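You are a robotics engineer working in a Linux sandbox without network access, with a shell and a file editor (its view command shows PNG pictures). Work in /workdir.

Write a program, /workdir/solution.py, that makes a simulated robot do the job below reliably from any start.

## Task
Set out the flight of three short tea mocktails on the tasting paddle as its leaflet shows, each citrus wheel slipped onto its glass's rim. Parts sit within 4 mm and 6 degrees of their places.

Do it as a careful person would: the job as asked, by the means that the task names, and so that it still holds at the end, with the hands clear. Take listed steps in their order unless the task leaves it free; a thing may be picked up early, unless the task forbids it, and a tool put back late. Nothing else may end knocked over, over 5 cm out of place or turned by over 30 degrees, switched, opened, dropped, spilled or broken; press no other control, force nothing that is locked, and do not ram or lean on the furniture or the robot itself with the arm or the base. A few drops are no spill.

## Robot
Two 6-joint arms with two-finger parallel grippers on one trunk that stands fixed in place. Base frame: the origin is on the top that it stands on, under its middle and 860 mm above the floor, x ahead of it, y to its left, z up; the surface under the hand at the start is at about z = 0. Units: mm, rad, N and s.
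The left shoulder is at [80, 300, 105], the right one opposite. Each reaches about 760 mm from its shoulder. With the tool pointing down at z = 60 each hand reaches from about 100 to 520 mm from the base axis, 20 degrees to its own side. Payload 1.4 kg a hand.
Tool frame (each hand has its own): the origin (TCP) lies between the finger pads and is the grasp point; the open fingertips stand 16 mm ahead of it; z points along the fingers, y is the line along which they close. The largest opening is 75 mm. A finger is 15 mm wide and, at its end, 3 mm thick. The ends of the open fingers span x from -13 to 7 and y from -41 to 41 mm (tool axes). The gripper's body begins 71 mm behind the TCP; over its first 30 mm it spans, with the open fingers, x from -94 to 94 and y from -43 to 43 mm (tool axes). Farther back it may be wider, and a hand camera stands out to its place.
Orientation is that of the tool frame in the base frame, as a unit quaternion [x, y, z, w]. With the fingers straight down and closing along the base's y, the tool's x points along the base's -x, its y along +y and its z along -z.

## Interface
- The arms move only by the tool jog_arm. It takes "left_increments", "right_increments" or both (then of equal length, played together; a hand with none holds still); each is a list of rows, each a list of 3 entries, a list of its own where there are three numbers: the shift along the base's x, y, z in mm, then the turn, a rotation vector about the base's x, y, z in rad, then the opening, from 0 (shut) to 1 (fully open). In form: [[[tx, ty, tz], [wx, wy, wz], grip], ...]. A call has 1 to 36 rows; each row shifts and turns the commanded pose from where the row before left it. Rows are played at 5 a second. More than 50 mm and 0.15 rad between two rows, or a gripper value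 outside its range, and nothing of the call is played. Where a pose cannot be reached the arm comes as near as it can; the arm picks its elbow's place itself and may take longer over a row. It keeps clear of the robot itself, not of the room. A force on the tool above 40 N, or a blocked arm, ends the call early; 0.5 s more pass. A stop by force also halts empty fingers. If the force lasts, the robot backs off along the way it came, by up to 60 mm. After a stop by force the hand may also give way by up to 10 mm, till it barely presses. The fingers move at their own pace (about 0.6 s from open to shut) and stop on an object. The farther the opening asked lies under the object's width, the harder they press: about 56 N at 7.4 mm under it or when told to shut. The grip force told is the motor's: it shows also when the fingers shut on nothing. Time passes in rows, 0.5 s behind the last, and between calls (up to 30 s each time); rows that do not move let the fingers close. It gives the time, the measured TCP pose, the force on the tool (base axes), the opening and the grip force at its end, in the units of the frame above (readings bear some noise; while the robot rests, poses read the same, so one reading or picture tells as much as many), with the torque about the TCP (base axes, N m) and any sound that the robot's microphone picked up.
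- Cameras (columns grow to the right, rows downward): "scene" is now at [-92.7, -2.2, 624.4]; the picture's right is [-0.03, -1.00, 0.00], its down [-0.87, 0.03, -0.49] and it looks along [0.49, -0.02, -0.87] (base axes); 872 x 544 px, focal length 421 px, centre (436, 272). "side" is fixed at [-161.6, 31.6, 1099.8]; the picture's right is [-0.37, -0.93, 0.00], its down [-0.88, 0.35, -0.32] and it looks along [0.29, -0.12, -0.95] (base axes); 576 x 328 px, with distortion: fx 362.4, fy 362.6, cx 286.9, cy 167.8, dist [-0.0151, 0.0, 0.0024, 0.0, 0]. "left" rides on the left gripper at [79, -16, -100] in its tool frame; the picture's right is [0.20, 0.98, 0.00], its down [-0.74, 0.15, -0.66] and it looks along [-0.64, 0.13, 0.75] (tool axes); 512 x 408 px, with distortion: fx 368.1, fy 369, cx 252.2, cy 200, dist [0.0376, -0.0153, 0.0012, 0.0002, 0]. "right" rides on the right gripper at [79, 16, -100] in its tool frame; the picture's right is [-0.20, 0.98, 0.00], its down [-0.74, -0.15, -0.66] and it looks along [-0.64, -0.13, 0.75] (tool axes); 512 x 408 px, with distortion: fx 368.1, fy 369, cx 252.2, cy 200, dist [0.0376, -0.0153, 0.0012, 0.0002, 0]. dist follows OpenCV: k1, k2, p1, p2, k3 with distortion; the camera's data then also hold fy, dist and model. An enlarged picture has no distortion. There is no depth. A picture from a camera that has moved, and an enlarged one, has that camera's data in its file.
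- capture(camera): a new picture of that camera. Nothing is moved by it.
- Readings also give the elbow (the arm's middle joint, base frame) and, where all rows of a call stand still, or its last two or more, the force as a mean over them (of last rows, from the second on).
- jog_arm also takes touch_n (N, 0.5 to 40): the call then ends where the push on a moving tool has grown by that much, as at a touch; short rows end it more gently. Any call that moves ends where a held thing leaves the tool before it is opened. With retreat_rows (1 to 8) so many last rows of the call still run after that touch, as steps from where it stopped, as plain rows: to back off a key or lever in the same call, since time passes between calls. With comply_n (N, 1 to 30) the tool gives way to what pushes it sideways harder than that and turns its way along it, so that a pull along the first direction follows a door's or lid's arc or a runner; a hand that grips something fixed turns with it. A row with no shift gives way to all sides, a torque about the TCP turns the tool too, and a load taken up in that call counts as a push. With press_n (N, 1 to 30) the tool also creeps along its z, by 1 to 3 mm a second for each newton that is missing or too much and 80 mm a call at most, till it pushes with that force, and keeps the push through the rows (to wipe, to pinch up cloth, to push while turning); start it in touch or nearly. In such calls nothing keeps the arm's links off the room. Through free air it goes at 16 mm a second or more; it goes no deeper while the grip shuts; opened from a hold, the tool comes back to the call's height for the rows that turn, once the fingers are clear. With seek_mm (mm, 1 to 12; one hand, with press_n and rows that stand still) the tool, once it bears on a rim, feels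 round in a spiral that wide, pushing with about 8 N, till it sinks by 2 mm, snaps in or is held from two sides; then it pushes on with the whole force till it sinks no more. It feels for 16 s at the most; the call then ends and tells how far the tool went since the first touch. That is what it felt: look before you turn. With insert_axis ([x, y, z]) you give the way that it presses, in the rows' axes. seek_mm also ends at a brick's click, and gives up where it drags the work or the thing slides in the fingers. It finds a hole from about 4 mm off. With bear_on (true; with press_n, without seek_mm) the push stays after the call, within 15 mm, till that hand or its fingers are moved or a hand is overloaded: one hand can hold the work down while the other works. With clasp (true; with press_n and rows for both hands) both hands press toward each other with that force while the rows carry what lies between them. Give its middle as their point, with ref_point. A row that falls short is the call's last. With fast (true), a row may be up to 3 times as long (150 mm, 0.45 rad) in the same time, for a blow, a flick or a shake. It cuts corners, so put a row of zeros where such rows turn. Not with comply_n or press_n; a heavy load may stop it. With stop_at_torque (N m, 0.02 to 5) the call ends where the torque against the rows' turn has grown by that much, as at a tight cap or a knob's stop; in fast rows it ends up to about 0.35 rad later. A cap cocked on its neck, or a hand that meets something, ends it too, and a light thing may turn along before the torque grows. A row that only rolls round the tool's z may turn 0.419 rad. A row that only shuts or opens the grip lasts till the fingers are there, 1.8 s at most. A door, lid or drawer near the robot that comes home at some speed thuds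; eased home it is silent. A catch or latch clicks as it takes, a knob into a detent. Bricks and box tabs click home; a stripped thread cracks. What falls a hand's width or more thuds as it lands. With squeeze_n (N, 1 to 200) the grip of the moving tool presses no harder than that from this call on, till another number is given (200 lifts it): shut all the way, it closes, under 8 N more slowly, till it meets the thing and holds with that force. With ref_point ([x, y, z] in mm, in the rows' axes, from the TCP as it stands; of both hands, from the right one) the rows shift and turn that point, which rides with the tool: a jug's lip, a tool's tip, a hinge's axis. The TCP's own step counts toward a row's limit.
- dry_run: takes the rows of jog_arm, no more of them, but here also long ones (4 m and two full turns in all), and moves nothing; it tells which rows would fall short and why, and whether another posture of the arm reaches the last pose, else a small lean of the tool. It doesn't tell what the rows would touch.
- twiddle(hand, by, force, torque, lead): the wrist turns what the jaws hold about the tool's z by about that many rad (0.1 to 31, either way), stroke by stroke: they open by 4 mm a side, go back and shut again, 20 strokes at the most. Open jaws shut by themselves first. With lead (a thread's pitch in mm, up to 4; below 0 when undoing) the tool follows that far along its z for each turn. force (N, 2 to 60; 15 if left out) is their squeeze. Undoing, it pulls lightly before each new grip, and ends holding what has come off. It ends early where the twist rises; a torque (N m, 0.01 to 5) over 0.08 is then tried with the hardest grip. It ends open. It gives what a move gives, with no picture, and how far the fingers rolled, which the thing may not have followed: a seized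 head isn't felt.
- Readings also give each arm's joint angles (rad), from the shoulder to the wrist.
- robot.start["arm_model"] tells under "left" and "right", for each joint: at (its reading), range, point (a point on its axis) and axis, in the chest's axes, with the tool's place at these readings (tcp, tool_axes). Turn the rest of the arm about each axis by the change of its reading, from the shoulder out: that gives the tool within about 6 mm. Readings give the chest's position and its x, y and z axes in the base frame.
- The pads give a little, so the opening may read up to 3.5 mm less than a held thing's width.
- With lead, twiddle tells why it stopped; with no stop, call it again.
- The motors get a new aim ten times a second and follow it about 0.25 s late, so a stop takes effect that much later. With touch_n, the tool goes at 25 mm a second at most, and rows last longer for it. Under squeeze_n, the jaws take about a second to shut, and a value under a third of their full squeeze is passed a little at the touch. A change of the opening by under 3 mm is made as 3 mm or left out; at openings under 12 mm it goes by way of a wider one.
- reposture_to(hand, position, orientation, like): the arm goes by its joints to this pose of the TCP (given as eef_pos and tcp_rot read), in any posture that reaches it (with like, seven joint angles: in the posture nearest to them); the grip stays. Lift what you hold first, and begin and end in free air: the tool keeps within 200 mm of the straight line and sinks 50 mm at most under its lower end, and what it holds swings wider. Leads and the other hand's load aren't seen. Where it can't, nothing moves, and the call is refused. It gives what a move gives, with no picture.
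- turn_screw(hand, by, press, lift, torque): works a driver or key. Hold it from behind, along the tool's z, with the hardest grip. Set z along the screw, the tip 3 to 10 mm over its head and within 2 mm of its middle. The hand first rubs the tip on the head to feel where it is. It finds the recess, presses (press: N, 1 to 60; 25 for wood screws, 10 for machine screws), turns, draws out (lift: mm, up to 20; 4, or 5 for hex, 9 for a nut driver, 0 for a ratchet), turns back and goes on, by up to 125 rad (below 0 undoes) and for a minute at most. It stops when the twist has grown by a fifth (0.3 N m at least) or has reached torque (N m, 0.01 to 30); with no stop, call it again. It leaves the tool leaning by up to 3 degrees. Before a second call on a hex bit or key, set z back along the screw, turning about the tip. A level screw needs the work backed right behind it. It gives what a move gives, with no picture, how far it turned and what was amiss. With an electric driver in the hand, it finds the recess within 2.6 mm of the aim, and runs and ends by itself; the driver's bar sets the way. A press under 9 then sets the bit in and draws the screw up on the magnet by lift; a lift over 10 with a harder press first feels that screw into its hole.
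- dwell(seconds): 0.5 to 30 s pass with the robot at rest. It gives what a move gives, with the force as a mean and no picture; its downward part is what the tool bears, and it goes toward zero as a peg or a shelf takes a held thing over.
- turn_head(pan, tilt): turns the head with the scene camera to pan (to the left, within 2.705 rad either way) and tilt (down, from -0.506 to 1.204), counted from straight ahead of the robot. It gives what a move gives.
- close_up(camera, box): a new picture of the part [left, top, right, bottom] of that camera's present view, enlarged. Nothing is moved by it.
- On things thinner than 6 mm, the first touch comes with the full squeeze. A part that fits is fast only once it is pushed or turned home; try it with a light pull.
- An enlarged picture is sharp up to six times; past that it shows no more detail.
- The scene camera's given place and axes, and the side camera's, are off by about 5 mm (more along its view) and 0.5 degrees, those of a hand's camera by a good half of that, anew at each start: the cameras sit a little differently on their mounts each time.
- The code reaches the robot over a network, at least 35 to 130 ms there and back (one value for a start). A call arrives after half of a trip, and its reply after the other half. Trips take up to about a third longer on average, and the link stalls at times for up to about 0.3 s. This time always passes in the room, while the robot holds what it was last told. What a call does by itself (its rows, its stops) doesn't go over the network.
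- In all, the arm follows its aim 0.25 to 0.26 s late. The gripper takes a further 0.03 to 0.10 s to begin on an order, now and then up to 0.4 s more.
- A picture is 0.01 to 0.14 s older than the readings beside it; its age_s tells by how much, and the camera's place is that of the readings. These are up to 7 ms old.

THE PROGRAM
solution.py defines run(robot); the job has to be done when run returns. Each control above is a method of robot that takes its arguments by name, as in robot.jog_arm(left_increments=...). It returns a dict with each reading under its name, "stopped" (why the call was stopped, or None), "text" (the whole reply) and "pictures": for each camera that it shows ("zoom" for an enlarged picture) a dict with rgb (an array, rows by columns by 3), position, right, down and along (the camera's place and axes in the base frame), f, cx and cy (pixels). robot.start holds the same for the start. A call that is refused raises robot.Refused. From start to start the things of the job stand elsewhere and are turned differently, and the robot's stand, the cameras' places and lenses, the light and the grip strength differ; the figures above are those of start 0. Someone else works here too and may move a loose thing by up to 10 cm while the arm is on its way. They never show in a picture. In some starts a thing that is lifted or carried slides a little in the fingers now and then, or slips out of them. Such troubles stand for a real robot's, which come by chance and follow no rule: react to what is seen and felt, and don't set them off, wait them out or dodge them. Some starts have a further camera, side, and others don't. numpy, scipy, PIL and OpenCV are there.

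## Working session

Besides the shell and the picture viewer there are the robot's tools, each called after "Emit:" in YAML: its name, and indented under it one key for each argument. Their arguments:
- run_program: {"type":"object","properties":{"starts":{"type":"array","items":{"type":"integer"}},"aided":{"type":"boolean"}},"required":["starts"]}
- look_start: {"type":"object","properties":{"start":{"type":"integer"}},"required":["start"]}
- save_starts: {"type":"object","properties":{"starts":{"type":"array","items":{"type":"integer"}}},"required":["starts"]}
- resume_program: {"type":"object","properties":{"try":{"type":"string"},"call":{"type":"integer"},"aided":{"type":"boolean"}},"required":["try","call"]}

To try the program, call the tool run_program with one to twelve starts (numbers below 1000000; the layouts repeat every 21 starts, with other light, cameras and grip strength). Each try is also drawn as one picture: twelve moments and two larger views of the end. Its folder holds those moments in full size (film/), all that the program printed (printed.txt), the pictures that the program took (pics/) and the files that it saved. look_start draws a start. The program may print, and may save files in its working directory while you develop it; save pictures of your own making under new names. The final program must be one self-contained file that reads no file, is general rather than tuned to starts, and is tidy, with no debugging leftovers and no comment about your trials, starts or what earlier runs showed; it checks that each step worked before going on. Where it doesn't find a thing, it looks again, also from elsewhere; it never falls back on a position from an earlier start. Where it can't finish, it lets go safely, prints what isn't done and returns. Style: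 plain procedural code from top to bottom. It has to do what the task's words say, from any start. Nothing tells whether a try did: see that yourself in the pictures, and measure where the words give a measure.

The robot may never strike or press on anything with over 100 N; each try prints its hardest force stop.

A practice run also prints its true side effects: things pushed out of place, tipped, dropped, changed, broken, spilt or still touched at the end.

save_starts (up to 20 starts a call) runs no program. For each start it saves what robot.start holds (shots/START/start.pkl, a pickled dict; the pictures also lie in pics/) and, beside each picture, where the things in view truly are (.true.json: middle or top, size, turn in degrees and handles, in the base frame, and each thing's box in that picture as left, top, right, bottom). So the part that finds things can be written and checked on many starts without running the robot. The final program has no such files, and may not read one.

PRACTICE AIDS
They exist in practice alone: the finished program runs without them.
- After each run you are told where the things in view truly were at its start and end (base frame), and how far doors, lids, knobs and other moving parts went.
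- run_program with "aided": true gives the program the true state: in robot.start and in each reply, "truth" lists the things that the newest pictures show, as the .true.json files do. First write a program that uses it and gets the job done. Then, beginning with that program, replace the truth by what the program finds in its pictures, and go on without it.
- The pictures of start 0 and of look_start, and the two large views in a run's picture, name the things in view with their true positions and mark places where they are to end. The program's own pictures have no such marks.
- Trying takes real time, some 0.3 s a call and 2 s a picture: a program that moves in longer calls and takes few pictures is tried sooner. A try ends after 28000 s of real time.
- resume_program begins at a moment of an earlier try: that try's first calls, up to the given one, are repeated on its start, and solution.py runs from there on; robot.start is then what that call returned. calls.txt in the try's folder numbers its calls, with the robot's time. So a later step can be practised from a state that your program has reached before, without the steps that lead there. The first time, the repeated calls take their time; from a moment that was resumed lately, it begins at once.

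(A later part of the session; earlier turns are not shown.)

```bash
cd /workdir && cat dev/p3_est.py dev/p4_see.py
```

```text
# ---------------------------------------------------------------- the common estimate
# world.x holds small corrections, in named blocks, and world.cov how uncertain they are.

JOINT_PLAY = np.array([3.0, 3.5, 3.0, 5.0, 6.0, 6.0]) / 1000


def spread(shift, turn):
    """Standard deviations of a pose, from mm and degrees (one value or three for each)."""
    return np.r_[np.broadcast_to(shift, 3), np.broadcast_to(turn, 3) * DEG]


def set_block(world, name, deviations):
    """Starts a block anew: no correction, this uncertainty, and no ties to the others."""
    if name not in world.blocks:
        world.blocks[name] = len(world.x) + np.arange(len(deviations))
        world.x, world.cov = np.pad(world.x, (0, len(deviations))), np.pad(world.cov, (0, len(deviations)))
    block = world.blocks[name]
    world.x[block] = world.cov[block, :] = world.cov[:, block] = 0
    world.cov[block, block] = np.square(deviations)


def pose_cov(deviations, about):
    """The covariance of a pose that is uncertain along and about the axes of a frame within it."""
    turn = about[:3, :3]
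    effects = np.block([[turn, np.cross(about[:3, 3], turn.T).T], [0 * turn, turn]]) * deviations
    return effects @ effects.T


def loosen(world, name, deviations, about=np.eye(4)):
    """Adds uncertainty to a block."""
    block = world.blocks[name]
    world.cov[np.ix_(block, block)] += pose_cov(deviations, about)


def put(world, thing, parent, pose, deviations):
    """Notes that a thing is at this pose in its parent: None (the table), a hand or the paddle."""
    thing.parent, thing.pose, thing.lost, thing.sought = parent, pose, False, False
    set_block(world, thing.name, deviations)


def arm_model(world, hand, x=None):
    """Where an arm's foot truly stands, and what has to be added to its joints' readings."""
    x = world.x if x is None else x
    return Record(hand=hand, foot=FEET[hand] @ nudge(x[world.blocks[hand + " foot"]]),
                  errors=x[world.blocks[hand + " zero"]] + x[world.blocks[hand + " play"]])


def pose_of(world, name, x=None):
    """Where a hand or a thing truly is."""
    x = world.x if x is None else x
    if name is None:
        return np.eye(4)
    if name in SIDE:
        model = arm_model(world, name, x)
        return forward(model.foot, world.arms[name].joints + model.errors)
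    thing = world.things[name]
    return pose_of(world, thing.parent, x) @ thing.pose @ nudge(x[world.blocks[name]])


def grip_on(world, thing):
    """The pose of the tool in the frame of the thing that it holds."""
    return inv(pose_of(world, thing.name)) @ pose_of(world, thing.parent)


def camera_pose(world, camera, x=None):
    x = world.x if x is None else x
    mount = world.cameras[camera].mount @ nudge(x[world.blocks[camera + " camera"]])
    return pose_of(world, camera if camera in SIDE else None, x) @ mount


def sensitivity(world, relative):
    """A pose that depends on the estimate, and its change (in its own axes) with each entry."""
    pose = relative(world.x)
    back, slopes = inv(pose), np.zeros((6, len(world.x)))
    for index in range(len(world.x)):
        x = world.x.copy()
        x[index] += 1e-6
        change = (back @ relative(x) - np.eye(4)) / 1e-6
        slopes[:, index] = np.r_[change[:3, 3], change[2, 1], change[0, 2], change[1, 0]]
    return pose, slopes


def update(world, slopes, information, pull):
    """A Kalman step for evidence about slopes @ x, given as information and information @ error."""
    gain = world.cov @ slopes.T @ inv(np.eye(len(pull)) + information @ slopes @ world.cov @ slopes.T)
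    world.x += gain @ pull
    world.cov -= gain @ information @ slopes @ world.cov
    world.cov = (world.cov + world.cov.T) / 2


def read_joints(hand, reply):
    """The joint readings in this program's signs, sharpened by the finer reading of the tool's place."""
    swing, shoulder, _, elbow, pitch, yaw, roll = reply[hand + "_joint angles"]
    joints = np.array([-SIDE[hand] * swing, shoulder, elbow, pitch, SIDE[hand] * (np.pi / 2 - yaw), -SIDE[hand] * roll])
    place = forward(FEET[hand], joints)[:3, 3]
    effects = np.array([forward(FEET[hand], joints + step)[:3, 3] - place for step in np.eye(6) / 1000]) * 1000
    return joints + effects @ np.linalg.solve(effects.T @ effects + 150 ** 2 * np.eye(3), reply[hand + "_eef_pos"] - place)


def note_readings(world, reply):
    for hand, arm in world.arms.items():
        joints = read_joints(hand, reply)
        moved = abs(joints - arm.joints)
        kept = np.exp(-np.maximum(moved - 0.001, 0) / 0.02)
        play = world.blocks[hand + " play"]
        world.x[play] *= kept
        world.cov[play, :] *= kept[:, None]
        world.cov[:, play] *= kept
        loosen(world, hand + " play", JOINT_PLAY * np.sqrt(1 - kept ** 2))
        arm.joints, arm.width = joints, reply[hand + "_width"]


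def given_pose(picture):
    pose = np.eye(4)
    pose[:3, :3] = Rotation.from_matrix(np.array([picture[axis] for axis in ("right", "down", "along")]).T).as_matrix()
    pose[:3, 3] = picture["position"]
    return pose


def new_world(robot):
    world = Record(robot=robot, x=np.zeros(0), cov=np.zeros((0, 0)), blocks={}, things={}, done={}, arms={}, cameras={},
                   fixtures=list(FIXTURES), shunned=[], random=np.random.default_rng(0))
    for number, (kind, colour) in enumerate(THINGS):
        name = f"{kind} {number}" if THINGS.count((kind, colour)) > 1 else f"{colour} {kind}" if colour else kind
        world.things[name] = Record(name=name, kind=kind, colour=colour, shape=SHAPES[kind], stand=[], parent=None,
                                    lost=True, sought=False, refuted=[])
    for hand in SIDE:
        world.arms[hand] = Record(joints=np.zeros(6), grip=1.0, known=False)
        set_block(world, hand + " zero", np.array([1.2, 1.5, 1.5, 2.5, 2.5, 2.5]) * DEG)
        set_block(world, hand + " play", JOINT_PLAY)
        set_block(world, hand + " foot", spread((9, 9, 3), (0.7, 0.7, 0)))
        set_block(world, hand + " camera", spread(2.7, 0.35))
    set_block(world, "scene camera", spread((4, 4, 9), 0.5))
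    note_readings(world, robot.start)
    robot.turn_head(pan=0.0, tilt=1.07)
    pictures = {**robot.start["pictures"], **robot.capture(camera="scene")["pictures"]}
    for camera in ("scene", *SIDE):
        picture, carrier = pictures[camera], pose_of(world, camera if camera in SIDE else None)
        world.cameras[camera] = Record(mount=inv(carrier) @ given_pose(picture), f=picture["f"],
                                       centre=np.array([picture["cx"], picture["cy"]]),
                                       size=np.array(picture["rgb"].shape[1::-1]))
    return world


# ---------------------------------------------------------------- what stands where

def hand_bodies(hand, tool, width, with_camera=True):
    bodies = [(tool @ frame((0, side * width / 2, 0)), body) for side in (-1, 1) for body in FINGER_SOLIDS[side]]
    return bodies + [(tool, body) for body in HAND_SOLIDS + CAMERA_SOLIDS[hand] * with_camera]


UPPER_ARM, FOREARM, WRIST = [drum([(radius, -25), (radius, length + 20)]) for radius, length in zip((38, 40, 42), LINKS)]
ARM_FOOT = drum([(44, 0), (44, 120)])
# The room that the robot keeps free over the plate under each arm.
PLATE_ROOM = solid([point + (0, y, 0) for y in (-73, 73) for radius, z in ((25, 10), (42, 30), (49, 44), (42, 58), (30, 70), (10, 80))
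                    for point in ring(radius, z, 12)])
# The table, the robot's pole with its foot, and the space beyond the work area, where the leaflet leans.
FIXTURES = [(np.eye(4), body) for body in (
    box((-500, 900), (-900, 900), (-50, 0)), drum([(56, 0), (56, 40)]), box((-130, 36), (-36, 36), (0, 600)),
    solid([(x + 0.45 * z, y, z) for x in (500, 900) for y in (-900, 900) for z in (0, 500)]),
    box((-500, 900), (710, 900), (0, 600)), box((-500, 900), (-900, -710), (0, 600)))]


def arm_bodies(foot, joints):
    """The arm's foot and its three links."""
    points = arm_points(foot, joints)
    pitch = np.cumsum(joints[1:4]) - [0, ELBOW_BEND, 0]
    return [(foot, ARM_FOOT)] + [(frame(points[k], joints[0] * UP) @ frame(turn=(0, pitch[k], 0)), body)
                                 for k, body in enumerate((UPPER_ARM, FOREARM, WRIST))]


def robot_bodies(world, hand, with_camera=True):
    model, arm = arm_model(world, hand), world.arms[hand]
    return arm_bodies(model.foot, arm.joints + model.errors) + hand_bodies(hand, pose_of(world, hand), arm.width, with_camera)


def known_things(world):
    """The things whose places are known: not lost, and not on something that is lost."""
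    def lost(name):
        return name in world.things and (world.things[name].lost or lost(world.things[name].parent))
    return [thing for thing in world.things.values() if not lost(thing.name)]


def held_by(world, hand):
    return [thing for thing in known_things(world) if thing.parent == hand]


def thing_bodies(world, things):
    poses = [pose_of(world, thing.name) for thing in things]
    return [(pose, body) for pose, thing in zip(poses, things) for body in thing.shape.solids + thing.stand]


def hidden(points, eye, bodies, margin=1.5):
    """Which points have one of the bodies between themselves and the eye."""
    blocked = np.zeros(len(points), bool)
    for pose, body in bodies:
        back = inv(pose)
        at_eye = body.planes[:, :3] @ carried(back, eye) + body.planes[:, 3] - margin
        at_point = carried(back, points) @ body.planes[:, :3].T + body.planes[:, 3] - margin
        crossing = at_eye / (at_eye - at_point + 1e-9)
        enter = np.where(at_point < at_eye, crossing, 0).max(1)
        leave = np.where(at_point > at_eye, crossing, 1).min(1)
        blocked |= np.maximum(enter, 0) < np.minimum(leave, 1)
    return blocked


# ---------------------------------------------------------------- pictures

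def project(lens, points):
    """Pixel places of points in a camera's frame; the first pixel's middle is (0.5, 0.5)."""
    return lens.centre + lens.f * points[..., :2] / np.maximum(points[..., 2:], 1.0)


def prepared(camera, shot):
    """A picture with its map of edges: their strength by direction, as cosine and sine of twice the angle."""
    shade = np.log(cv2.GaussianBlur(shot["rgb"].astype(np.float32), (0, 0), 0.9) + 12)
    dx, dy = cv2.Scharr(shade, -1, 1, 0) / 32, cv2.Scharr(shade, -1, 0, 1) / 32
    tensor = cv2.GaussianBlur(np.dstack([(dx * dx - dy * dy).sum(2), 2 * (dx * dy).sum(2)]), (0, 0), 0.7)
    energy = norm(tensor, axis=2, keepdims=True)
    grain = max(6 * float(np.percentile(energy, 35)), 1e-4)
    return Record(camera=camera, rgb=shot["rgb"], shade=shade, f=shot["f"], centre=np.array([shot["cx"], shot["cy"]]),
                  size=np.array(shade.shape[1::-1]), tensor=tensor / grain, edges={0: tensor / (energy + grain)})


def edge_map(picture, blur):
    """The map of edges, spread out by about so many pixels."""
    level = max(0, round(np.log2(max(blur, 0.1)) + 0.5))
    if level not in picture.edges:
        sigma = 2 ** (level - 0.5)
        picture.edges[level] = cv2.GaussianBlur(picture.edges[0], (0, 0), sigma) * np.float32(np.hypot(1, sigma / 2.5))
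    return picture.edges[level]


def sample(image, pixels):
    return cv2.remap(image, (pixels - 0.5).astype(np.float32), None, cv2.INTER_LINEAR)


def take_picture(world, camera, points=None):
    """An enlarged picture that just holds these points, or the camera's whole view."""
    lens = world.cameras[camera]
    middle, half = lens.size / 2, lens.size / 2
    if points is not None:
        pixels = np.clip(project(lens, carried(inv(camera_pose(world, camera)), points)), 0, lens.size)
        share = np.clip((np.ptp(pixels, axis=0) / lens.size).max() * 1.1, 1 / 5.5, 1)
        half = lens.size * share / 2
        middle = np.clip((pixels.min(0) + pixels.max(0)) / 2, half, lens.size - half)
    reply = world.robot.close_up(camera=camera, box=[int(v) for v in np.r_[middle - half, middle + half]])
    return prepared(camera, reply["pictures"]["zoom"])


# ---------------------------------------------------------------- fitting outlines

def drawn(picture, edge, relative):
    """An outline in a picture: pixels, normals, and how each pixel moves along its normal with the pose."""
    points = carried(relative, edge[:, :3])
    pixels = project(picture, points)
    along = unit(project(picture, points + 0.1 * edge[:, 3:] @ relative[:3, :3].T) - pixels)
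    normals = np.c_[along[:, 1], -along[:, 0]]
    depth = np.maximum(points[:, 2:], 1.0)
    push = (picture.f / depth * np.c_[normals, -(normals * points[:, :2]).sum(1, keepdims=True) / depth]) @ relative[:3, :3]
    return pixels, normals, np.c_[push, np.cross(edge[:, :3], push)]


def doubled(normals):
    return np.c_[normals[:, 0] ** 2 - normals[:, 1] ** 2, 2 * normals[:, 0] * normals[:, 1]].astype(np.float32)


def moved_pixels(picture, points, relative, guesses):
    """Pixels of the points for each of many small changes of the pose."""
    moves = np.stack([np.tile(axis, (len(points), 1)) for axis in np.eye(3)] + [np.cross(axis, points) for axis in np.eye(3)])
    moves = (moves @ relative[:3, :3].T).reshape(6, -1).astype(np.float32)
    moved = (guesses.astype(np.float32) @ moves).reshape(len(guesses), -1, 3) + carried(relative, points).astype(np.float32)
    return project(picture, moved)


def edge_scores(picture, edge, relative, guesses, blur):
    found = sample(edge_map(picture, blur), moved_pixels(picture, edge[:, :3], relative, guesses))
    return found.reshape(len(guesses), -1) @ doubled(drawn(picture, edge, relative)[1]).ravel() / len(edge)


def search_near(world, picture, edge, relative, cov):
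    """The change of pose, within its uncertainty, under which the outline lies best on edges."""
    edge = edge[::len(edge) // 200 + 1]
    slopes = drawn(picture, edge, relative)[2]
    stiffness = slopes.T @ slopes / len(edge)
    reach = np.sqrt(np.trace(stiffness @ cov))
    precision = inv(cov)
    guesses = world.random.multivariate_normal(np.zeros(6), 1.5 * cov, 4000, method="cholesky")
    while True:
        reach /= 2
        scores = edge_scores(picture, edge, relative, guesses, reach / 2)
        scores -= 0.004 * ((guesses @ precision) * guesses).sum(1)
        best = guesses[np.argsort(-scores)[:40]]
        if reach < 0.7:
            return best[0]
        jitter = inv(4 * precision + stiffness * 3 / reach ** 2)
        guesses = np.vstack([best, np.repeat(best, 40, 0)
                             + world.random.multivariate_normal(np.zeros(6), jitter, 1600, method="cholesky")])


def nearest_edges(picture, pixels, normals, reach):
    """For each pixel, the distance along its normal to the best edge nearby, and that edge's strength."""
    steps = np.linspace(-2 * reach, 2 * reach, 25)
    tensor = sample(picture.tensor, pixels[:, None] + steps[:, None] * normals[:, None])
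    profile = np.sqrt(np.maximum((tensor * doubled(normals)[:, None]).sum(2), 0))
    peaks = (profile[:, 1:-1] >= profile[:, :-2]) & (profile[:, 1:-1] > profile[:, 2:])
    strength = peaks * profile[:, 1:-1] ** 2 / (profile[:, 1:-1] ** 2 + 2)
    chosen = (strength * np.exp(-0.5 * (steps[1:-1] / reach) ** 2)).argmax(1)
    before, at, after = [profile[np.arange(len(pixels)), chosen + k] for k in range(3)]
    between = np.clip(0.5 * (before - after) / (before - 2 * at + after - 1e-6), -0.5, 0.5)
    return steps[chosen + 1] + between * (steps[1] - steps[0]), strength[np.arange(len(pixels)), chosen]


def fit_outline(world, picture, outline_for, slack, relative, cov):
    """Fits an outline, starting from its pose in the camera's frame and that pose's uncertainty.

    Gives the change of pose, the evidence for the Kalman step, and the share of the outline that
    lies on edges; or None where too little of it is in view.
    """
    cov = cov + np.diag(spread(0.05, 0.01) ** 2)
    edge = outline_for(relative)
    if len(edge) < 12:
        return None
    change = search_near(world, picture, edge, relative, cov)
    edge = outline_for(relative @ nudge(change))
    if len(edge) < 12:
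        return None
    noise = np.hypot(0.7, slack * picture.f / carried(relative, edge[:, :3])[:, 2].mean())
    for reach in noise * np.array([2.0, 1.6, 1.3, 1.2]):
        pixels, normals, slopes = drawn(picture, edge, relative @ nudge(change))
        offsets, strength = nearest_edges(picture, pixels, normals, reach)
        offsets = offsets + slopes @ change
        for _ in range(3):
            weights = strength / (1 + ((offsets - slopes @ change) / noise) ** 2) ** 2
            scaled = weights / noise ** 2 / np.hypot(1, weights.sum() / 25)
            information, pull = slopes.T @ (slopes * scaled[:, None]), slopes.T @ (scaled * offsets)
            change = np.linalg.solve(information + inv(cov), pull)
    return Record(change=change, information=information, pull=pull, support=weights.mean(), count=len(edge), edge=edge)


def covers(world, camera, thing):
    """The bodies that may hide a thing from a camera."""
    bodies = [body for hand in SIDE for body in robot_bodies(world, hand, hand != camera)]
    for other in known_things(world):
        if other is not thing and (other.kind, thing.kind) != ("glass", "ball"):
            pose = pose_of(world, other.name) @ frame(-3 * UP * (other.kind == "paddle"))
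            bodies += [(pose, body) for body in other.shape.solids[:2 - (other.kind == "glass")]]
    return bodies


def visible_outline(world, picture, thing):
    """A function that gives the part of a thing's outline that is in view and not covered."""
    camera = camera_pose(world, picture.camera)
    bodies = covers(world, picture.camera, thing) + [(pose_of(world, thing.name), body) for body in thing.stand]

    def outline_for(relative):
        edge = thing.shape.outline(inv(relative)[:3, 3])
        points = carried(relative, edge[:, :3])
        pixels = project(picture, points)
        seen = (points[:, 2] > 20) & (pixels > 4).all(1) & (pixels < picture.size - 4).all(1)
        return edge[seen & ~hidden(carried(camera, points), camera[:3, 3], bodies)]
    return outline_for


def as_seen(world, camera, name):
    """The pose of a hand or a thing in a camera's frame, and how that changes with the estimate."""
    return sensitivity(world, lambda x: inv(camera_pose(world, camera, x)) @ pose_of(world, name, x))


def upset(world, thing):
    """How far a thing may have shifted unnoticed, and in which frame: in the fingers or on its place."""
    if thing.parent in SIDE:
        return spread((5, 0.5, 5), (1.5, 9, 2)), grip_on(world, thing)
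    return spread(3.5, 5), np.eye(4)


def observe(world, picture, thing):
    """Fits a thing to a picture and, where the fit is good, takes it into the estimate.

    Gives True where the thing is seen, False where it should be seen but isn't, else None.
    """
    relative, slopes = as_seen(world, picture.camera, thing.name)
    fit = fit_outline(world, picture, visible_outline(world, picture, thing), thing.shape.slack,
                      relative, slopes @ world.cov @ slopes.T)
    if fit is None or fit.support < thing.shape.least_support:
        return False if fit and fit.count > 0.4 * len(thing.shape.outline(inv(relative)[:3, 3])) else None
    update(world, slopes, fit.information, fit.pull)
    return True


def observe_fingers(world, picture):
    """Finds how a hand's camera sits on its mount, from the open fingers in its picture."""
    relative, slopes = as_seen(world, picture.camera, picture.camera)
    fit = fit_outline(world, picture, lambda pose: fingers_outline(inv(pose)[:3, 3]), 0.15,
                      relative, slopes @ world.cov @ slopes.T)
    if fit.support < 0.45:
        return False
    update(world, slopes, fit.information, fit.pull)
    return True


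def verdict(world, pictures, thing):
    """True where any picture shows a thing in its place, else False where any should, else None.

    A thing in the fingers or on its place that is missed is sought once more, farther around.
    """
    answers = [observe(world, picture, thing) for picture in pictures]
    if False in answers and thing.parent is not None:
        x, cov = world.x.copy(), world.cov.copy()
        loosen(world, thing.name, *upset(world, thing))
        if False not in [observe(world, picture, thing) for picture in pictures[::-1]]:
            return True
        world.x, world.cov = x, cov
    return True if True in answers else False if False in answers else None


def look(world, cameras, things, margin):
    """Takes pictures around the last of some things, and gives the verdict on each."""
    pictures = [take_picture(world, camera, extent(world, things[-1], margin)) for camera in cameras]
    return [verdict(world, pictures, thing) for thing in things]


def extent(world, thing, margin):
    """Points that span a thing and a margin around it."""
    points = carried(pose_of(world, thing.name), np.vstack([body.skin for body in thing.shape.solids]))
    low, high = points.min(0) - (margin, margin, 0), points.max(0) + (margin, margin, margin / 3)
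    return np.array([(x, y, z) for x in (low[0], high[0]) for y in (low[1], high[1]) for z in (low[2], high[2])])
```

```bash
cd /workdir && cat dev/p5_move.py dev/p6_find.py
```

```text
# ---------------------------------------------------------------- moving

FULL_OPENING = 75.0
PARK_SWING = 125 * DEG


def jog(world, hand, steps, rests=0, **options):
    """Plays steps of six numbers, then rests for some rows."""
    steps, grip = list(steps) + [np.zeros(6)] * rests, world.arms[hand].grip
    for first in range(0, len(steps), 36):
        rows = [[step[:3].tolist(), step[3:].tolist(), grip] for step in steps[first:first + 36]]
        reply = world.robot.jog_arm(**{hand + "_increments": rows}, **options)
        note_readings(world, reply)
        hindrance = reply["stopped"] or next((key for key in reply if "out of reach" in key), None)
        if hindrance:
            world.shunned.append((hand, world.arms[hand].joints))
            raise Trouble(f"the {hand} arm was stopped: {hindrance}")


def open_to(world, hand, width):
    world.arms[hand].grip = width / FULL_OPENING
    jog(world, hand, [], 3)


def shut(world, hand, squeeze):
    world.arms[hand].grip = 0.0
    jog(world, hand, [], 6, squeeze_n=squeeze)


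def steps_between(poses):
    return np.array([np.r_[b[:3, 3] - a[:3, 3], turn_of(b @ inv(a))] for a, b in zip(poses, poses[1:])])


def joints_for(model, tool):
    """The joint readings at which the tool truly has this pose."""
    return inverse(model.foot, tool) - model.errors


def tool_at(model, joints):
    return forward(model.foot, joints + model.errors)


def follow(world, hand, path, pace):
    """Moves through these joint readings, at about pace mm a row."""
    path = [world.arms[hand].joints] + path
    aims = path[:1]
    for start, end in zip(path, path[1:]):
        steps = steps_between([forward(FEET[hand], joints) for joints in np.linspace(start, end, 9)])
        count = int(8 * max(norm(steps[:, :3], axis=1).max(), 250 * norm(steps[:, 3:], axis=1).max()) / pace) + 1
        aims += list(np.linspace(start, end, count + 1)[1:])
    jog(world, hand, steps_between([forward(FEET[hand], aim) for aim in aims]), 1)


def glide(world, hand, goal, point, way, stride, tolerance=None, turning=False, give=18.0):
    """Moves a point that rides with the tool along a way, to where it is with the tool at goal.

    The joints jump where they turn back but run true while they keep going, so the move is made
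    in short strides that each take out a share of the drift. It ends early where it is blocked.
    Gives how far the point still is from its place, along the way and aside of it.
    """
    target, asked, first = carried(goal, point), 0.0, None
    for _ in range(40):
        tool = pose_of(world, hand)
        at = carried(tool, point)
        ahead = (target - at) @ way
        aside = target - at - ahead * way
        first = ahead if first is None else first
        if ahead < 0.8 and (tolerance is None or norm(aside) < tolerance) or asked - (first - ahead) > give:
            break
        advance = np.clip(ahead, 0, stride / (1 + norm(aside) / 3))
        turn = turn_of(goal @ inv(tool))
        turn = 0.4 * turn * (turning and norm(turn) > 0.8 * DEG) / max(1, norm(turn) / 0.1)
        moved = frame(at + advance * way + 0.6 * aside / max(1, norm(aside) / 8), turn) @ frame(-at) @ tool
        step = steps_between([joints_pose(world, hand, pose) for pose in (tool, moved)])
        jog(world, hand, step)
        asked += advance
    return ahead, norm(aside)


def joints_pose(world, hand, tool):
    """The pose that the robot reads where the tool truly has this one."""
    joints = joints_for(arm_model(world, hand), tool)
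    if np.isnan(joints).any():
        raise Trouble(f"the {hand} arm is too short")
    return forward(FEET[hand], joints)


# ---------------------------------------------------------------- keeping clear

def packed(bodies):
    return Record(planes=[(body.planes @ inv(pose)).T for pose, body in bodies],
                  middles=np.array([carried(pose, body.middle) for pose, body in bodies]),
                  radii=np.array([body.radius for _, body in bodies]))


def surroundings(world, hand, without=None):
    """An arm's model, with all that it has to keep clear of while the other arm is parked."""
    things = [thing for thing in known_things(world) if thing is not without and thing.parent not in SIDE]
    bodies = thing_bodies(world, things) + world.fixtures + arm_bodies(FEET[OTHER[hand]], parked(OTHER[hand]))
    if without is not None:
        bodies += [(pose_of(world, without.name), body) for body in without.stand]
    model = arm_model(world, hand)
    model.room, model.shunned = packed(bodies), [joints for name, joints in world.shunned if name == hand]
    return model


def gaps(movers, room, most=30.0):
    """For each body in the room, how near the movers come to it."""
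    found = np.full(len(room.radii), most)
    for pose, mover in movers:
        middle, points = carried(pose, mover.middle), carried(pose, mover.skin)
        for index in np.flatnonzero(norm(room.middles - middle, axis=1) - room.radii - mover.radius < found):
            planes = room.planes[index]
            if (middle @ planes[:3] + planes[3]).max() - mover.radius < found[index]:
                found[index] = min(found[index], (points @ planes[:3] + planes[3]).max(1).min())
    return found


def arm_gaps(model, joints, width, load=()):
    """The gaps around an arm, its hand and its load; the load is given in the tool's frame.

    The robot keeps its hand off itself by its readings, so those gaps are taken as read.
    """
    tool, read = tool_at(model, joints), forward(FEET[model.hand], joints)
    movers = hand_bodies(model.hand, np.eye(4), width) + list(load)
    own = arm_bodies(FEET[model.hand], joints)[:2] + [(foot, PLATE_ROOM) for foot in FEET.values()]
    links = arm_bodies(model.foot, joints + model.errors)[2:]
    return np.r_[gaps([(tool @ pose, body) for pose, body in movers] + links, model.room),
                 gaps([(read @ pose, body) for pose, body in movers], packed(own))]


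def pose_cost(model, joints, width, load):
    """How tight and how awkward a posture is, or how like one that went wrong; infinite where it touches something."""
    found = arm_gaps(model, joints, width, load)
    if found.min() < 0.5:
        return np.inf
    slant = np.arccos(-tool_at(model, joints)[2, 2]) - 10 * DEG
    return (3 * np.exp(-found[found < 30] / 4).sum() + np.exp(-joint_room(joints) / 0.05)
            + 0.1 * np.square(joints[4:]).sum() + 1.2 * slant ** 2
            + sum(3 * np.exp(-np.square(joints - other).sum() / 0.1) for other in model.shunned))


def raised(model, joints, height, inward=0.0, tilt=0.0, swing=0.0):
    """Joint readings with the tool moved to a height and toward the arm's foot, leaning forward as it must."""
    joints = joints + (swing, 0, 0, 0, 0, 0)
    tool, out = tool_at(model, joints), np.array([np.cos(joints[0]), np.sin(joints[0]), 0])
    place = np.r_[tool[:2, 3] - inward * out[:2], max(height, tool[2, 3])]
    for more in np.arange(0, 70, 5) * DEG:
        found = joints_for(model, frame(place, (tilt + more) * np.cross(out, UP)) @ frame(turn=turn_of(tool)))
        if joint_room(found) > 0.03:
            return found
    return joints


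def shortfall(model, path, width, load, limit):
    """By how much a path comes nearer to things than it should; more room is asked away from its ends."""
    ends = [(tool_at(model, joints)[:3, 3], arm_gaps(model, joints, width, load).min()) for joints in (path[0], path[-1])]
    worst = 0.0
    for start, end in zip(path, path[1:]):
        for joints in np.linspace(start, end, int(abs(end - start) @ (25, 25, 20, 12, 10, 6)) + 2)[1:]:
            place = tool_at(model, joints)[:3, 3]
            wanted = min([22.0] + [0.65 * gap - 1.0 + 0.1 * norm(place - at) for at, gap in ends])
            worst = max(worst, wanted - arm_gaps(model, joints, width, load).min())
            if worst >= limit:
                return worst
    return worst


def travel(world, hand, goal):
    """Takes the arm to these joint readings, up and over all that stands on the table."""
    start, model, width = world.arms[hand].joints, surroundings(world, hand), world.arms[hand].width
    load = [(inv(pose_of(world, hand)) @ pose, body) for pose, body in thing_bodies(world, held_by(world, hand))]
    near = norm((tool_at(model, goal) - tool_at(model, start))[:2, 3]) < 80
    heights = [0, 110] * bool(near or load) + [145, 170, 200, 230, 260]
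    best, least = None, 8.0
    for attempt in range(300):
        height = heights[attempt] if attempt < len(heights) else world.random.uniform(130, 300)
        sides = []
        for joints in (start, goal):
            aside = world.random.uniform((-40, -0.2, -0.3), (100, 0.4, 0.3)) * (attempt >= len(heights))
            halfway = (tool_at(model, joints)[2, 3] + height) / 2
            sides.append([joints, raised(model, joints, halfway, *(world.random.uniform() * aside)),
                          raised(model, joints, height, *aside)])
        path = sides[0] + sides[1][::-1]
        short = shortfall(model, path, width, load, least)
        if short < least:
            best, least = path, short
        if least <= attempt / 40:
            break
    if best is None:
        raise Trouble(f"no clear way for the {hand} arm")
    follow(world, hand, best[1:], 18.0 if load else 28.0)


def parked(hand, swing=PARK_SWING):
    """Joint readings with the hand drawn in and raised, swung to the arm's own side."""
    return np.r_[swing * SIDE[hand], inverse(np.eye(4), frame((260, 0, 230)) @ hand_turn(0, 25 * DEG))[1:]]


def park(world, hand, swing=PARK_SWING):
    """Takes an arm out of the way; one that holds something stays over the table."""
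    goal = parked(hand, 30 * DEG if held_by(world, hand) else swing)
    if abs(world.arms[hand].joints - goal).max() > 0.2:
        travel(world, hand, goal)


# ---------------------------------------------------------------- finding things

# Least and most hue (degrees), saturation and brightness.
COLOURS = {"red": ((-25, 0.4, 0.1), (14, 1, 1)), "orange": ((19, 0.5, 0.3), (39, 1, 1)),
           "yellow": ((31, 0.5, 0.2), (58, 1, 1)), "lemon": ((41, 0.45, 0.2), (64, 1, 1)),
           "green": ((60, 0.25, 0.1), (160, 1, 1)), "lime": ((67, 0.3, 0.1), (160, 1, 1)),
           "white": ((-60, 0, 0.4), (300, 0.24, 1)), "black": ((-60, 0, 0), (300, 0.45, 0.42))}
TABLE_LOW, TABLE_HIGH = (0, -620), (540, 620)


def colour_mask(picture, colour):
    hsv = cv2.cvtColor(cv2.blur(picture.rgb.astype(np.float32) / 255, (3, 3)), cv2.COLOR_RGB2HSV)
    hsv[..., 0] = (hsv[..., 0] + 60) % 360 - 60
    return cv2.inRange(hsv, *np.array(COLOURS[colour], float)).astype(np.float32) / 255


def likeness(picture, thing, mask, relative, guesses, blur):
    """How well a picture shows a thing's outline and colour, for each of many changes of its pose."""
    tint, scores = np.ones(len(guesses)), np.zeros(len(guesses))
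    if thing.colour:
        tint = sample(mask, moved_pixels(picture, thing.shape.patch, relative, guesses)).mean(1)
    if tint.max() > 0.4:
        edge = thing.shape.outline(inv(relative)[:3, 3])
        edge = edge[::len(edge) // 100 + 1]
        roundness = 1 - np.square(doubled(drawn(picture, edge, relative)[1]).mean(0)).sum()
        scores[tint > 0.4] = edge_scores(picture, edge, relative, guesses[tint > 0.4], blur) * np.sqrt(abs(roundness))
    return scores * np.sqrt(tint)


def likely_poses(world, picture, thing):
    """The few poses on the table at which a picture looks most like a thing, each with its score."""
    shape, back = thing.shape, inv(camera_pose(world, picture.camera))
    mask = thing.colour and colour_mask(picture, thing.colour)
    step = 6.0 if thing.kind in ("paddle", "tray") else 3.0
    places = np.mgrid[TABLE_LOW[0]:TABLE_HIGH[0]:step, TABLE_LOW[1]:TABLE_HIGH[1]:step, 0:1].reshape(3, -1).T + shape.height * UP
    pixels = project(picture, carried(back, places))
    places = places[(pixels > 0).all(1) & (pixels < picture.size).all(1)]
    cells, scores = places[:, :2] // (inv(back)[2, 3] * step / 15) @ (1, 100), np.zeros((len(places), len(shape.turns)))
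    for cell in np.unique(cells):
        for k, turn in enumerate(shape.turns):
            pose = frame(places[cells == cell].mean(0), turn * UP)
            shifts = np.pad(carried(inv(pose), places[cells == cell]), ((0, 0), (0, 3)))
            scores[cells == cell, k] = likeness(picture, thing, mask, back @ pose, shifts, 0.45 * step * picture.f / (back @ pose)[2, 3])
    best, found = scores.max(1), []
    while len(found) < 8 and best.max(initial=0) > shape.least_score:
        index = best.argmax()
        found.append((best[index], frame(places[index], shape.turns[scores[index].argmax()] * UP)))
        best[norm(places - places[index], axis=1) < 5 * step] = 0
    return found


def find(world, pictures, thing):
    """Searches pictures for a thing whose place isn't known, and notes it where it is found."""
    others = [other for other in known_things(world) if other.parent not in SIDE]
    taken = packed([(pose_of(world, other.name), body) for other in others for body in other.shape.solids]
                   + FIXTURES[:3] + [(foot, ARM_FOOT) for foot in FEET.values()])
    found = []
    for picture in pictures:
        eye, bodies = camera_pose(world, picture.camera)[:3, 3], covers(world, picture.camera, thing)
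        for score, pose in likely_poses(world, picture, thing):
            covered = hidden(carried(pose, thing.shape.outline(carried(inv(pose), eye))[:, :3]), eye, bodies).mean()
            score -= 0.1 * sum(norm(pose[:3, 3] - place) < 12 for place in thing.refuted)
            if covered < 0.6 and gaps([(pose, body) for body in thing.shape.solids], taken).min() > -6:
                found.append((score, pose, picture))
    for score, pose, picture in sorted(found, key=lambda entry: -entry[0]):
        thing.stand = thing.shape.stand
        put(world, thing, None, pose, spread((50, 50, 0.02), (0.01, 0.01, 20)))
        update(world, as_seen(world, picture.camera, thing.name)[1], np.diag(spread((4, 4, 1e4), (1e4, 1e4, 4)) ** -2), np.zeros(6))
        if score > thing.shape.least_score - 0.1 and observe(world, picture, thing):
            return
    thing.lost = True


def lost_things(world):
    return [thing for thing in world.things.values() if thing.lost]


def lose(world, thing, why):
    """Notes that a thing is not where it was thought to be, and gives the trouble to raise."""
    thing.refuted.append(pose_of(world, thing.name)[:3, 3])
    thing.parent, thing.lost = None, True
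    return Trouble(f"the {thing.name} {why}")


TABLE_POINTS = np.mgrid[35:490:30, -570:571:30, 15:16].reshape(3, -1).T


def in_sight(lens, pose, bodies):
    """Which of the table's points a camera with this pose has plainly in view."""
    points = carried(inv(pose), TABLE_POINTS)
    seen = (points[:, 2] > 0) & (abs(project(lens, points) / lens.size - 0.5) < 0.44).all(1)
    seen[seen] = ~hidden(TABLE_POINTS[seen], pose[:3, 3], bodies, 6.0)
    return seen


def survey(world):
    """Looks over the table from above with the arms swung back and, while anything is lost, swung forward.

    Gives the points of the table that stayed unseen.
    """
    unseen, empty = np.ones(len(TABLE_POINTS), bool), [hand for hand in SIDE if not held_by(world, hand)]
    for swing in (PARK_SWING, 0.0):
        for hand in SIDE:
            park(world, hand, swing)
        for hand in empty:
            follow(world, hand, [np.r_[swing * SIDE[hand], 0.3, 0.75, 1.45, 0, 0]], 28.0)
        pictures = [take_picture(world, "scene", [(x, y, z) for x in (10, 490) for y in ys for z in (0, 90)])
                    for ys in ((-230, 230), (-600, -150), (150, 600))]
        for thing in known_things(world) if swing else []:
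            if thing.parent is None and verdict(world, pictures, thing) is False:
                thing.lost = True
        for thing in lost_things(world):
            find(world, pictures, thing)
        unseen &= ~in_sight(world.cameras["scene"], camera_pose(world, "scene"), covers(world, "scene", world.things["paddle"]))
        for hand in empty:
            follow(world, hand, [parked(hand, swing)], 28.0)
        if not lost_things(world):
            break
    return unseen


def lookout(world, hand, unseen):
    """The joint readings at which a hand's camera has most of these points of the table near and in view."""
    model, lens, best = surroundings(world, hand), world.cameras[hand], Record(hand=hand, seen=unseen & False)
    others = thing_bodies(world, known_things(world)) + robot_bodies(world, OTHER[hand]) + FIXTURES[1:3]
    for attempt in range(5000):
        if attempt > 3000 and best.seen.any():
            joints = world.random.normal(best.joints, world.random.uniform(0.02, 0.2))
        else:
            joints = world.random.uniform((-2.3, -0.9, 0.8, 0.5, -0.9, -2.0), (2.3, 0.8, 2.1, 1.5, 0.9, 2.0))
        tool = tool_at(model, joints)
        camera = tool @ lens.mount
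        if joint_room(joints) < 0.04 or not (165 < tool[2, 3] < 330 and camera[2, 3] > 200 and tool[2, 2] < -0.6):
            continue
        seen = unseen & (norm((TABLE_POINTS - camera[:3, 3])[:, :2], axis=1) < 1.3 * camera[2, 3]) & in_sight(lens, camera, [])
        if seen.sum() > best.seen.sum():
            own = arm_bodies(model.foot, joints + model.errors) + hand_bodies(hand, tool, FULL_OPENING, False)
            seen &= in_sight(lens, camera, own)
        if seen.sum() > best.seen.sum():
            seen &= in_sight(lens, camera, others)
        if seen.sum() > best.seen.sum() and arm_gaps(model, joints, FULL_OPENING).min() > 25:
            best.joints, best.seen = joints, seen
    return best


def search(world, unseen):
    """Looks for what is still lost with the hands' cameras, first at the points of the table that stayed unseen."""
    for _ in range(12):
        if not lost_things(world) or any(held_by(world, hand) for hand in SIDE):
            break
        view = max([lookout(world, hand, unseen) for hand in SIDE], key=lambda view: view.seen.sum())
        if not view.seen.any():
            unseen = np.ones(len(unseen), bool)
            continue
        park(world, OTHER[view.hand])
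        open_to(world, view.hand, FULL_OPENING)
        travel(world, view.hand, view.joints)
        picture, unseen = take_picture(world, view.hand), unseen & ~view.seen
        for thing in lost_things(world):
            find(world, [picture], thing)
    for thing in lost_things(world):
        thing.sought = True
```

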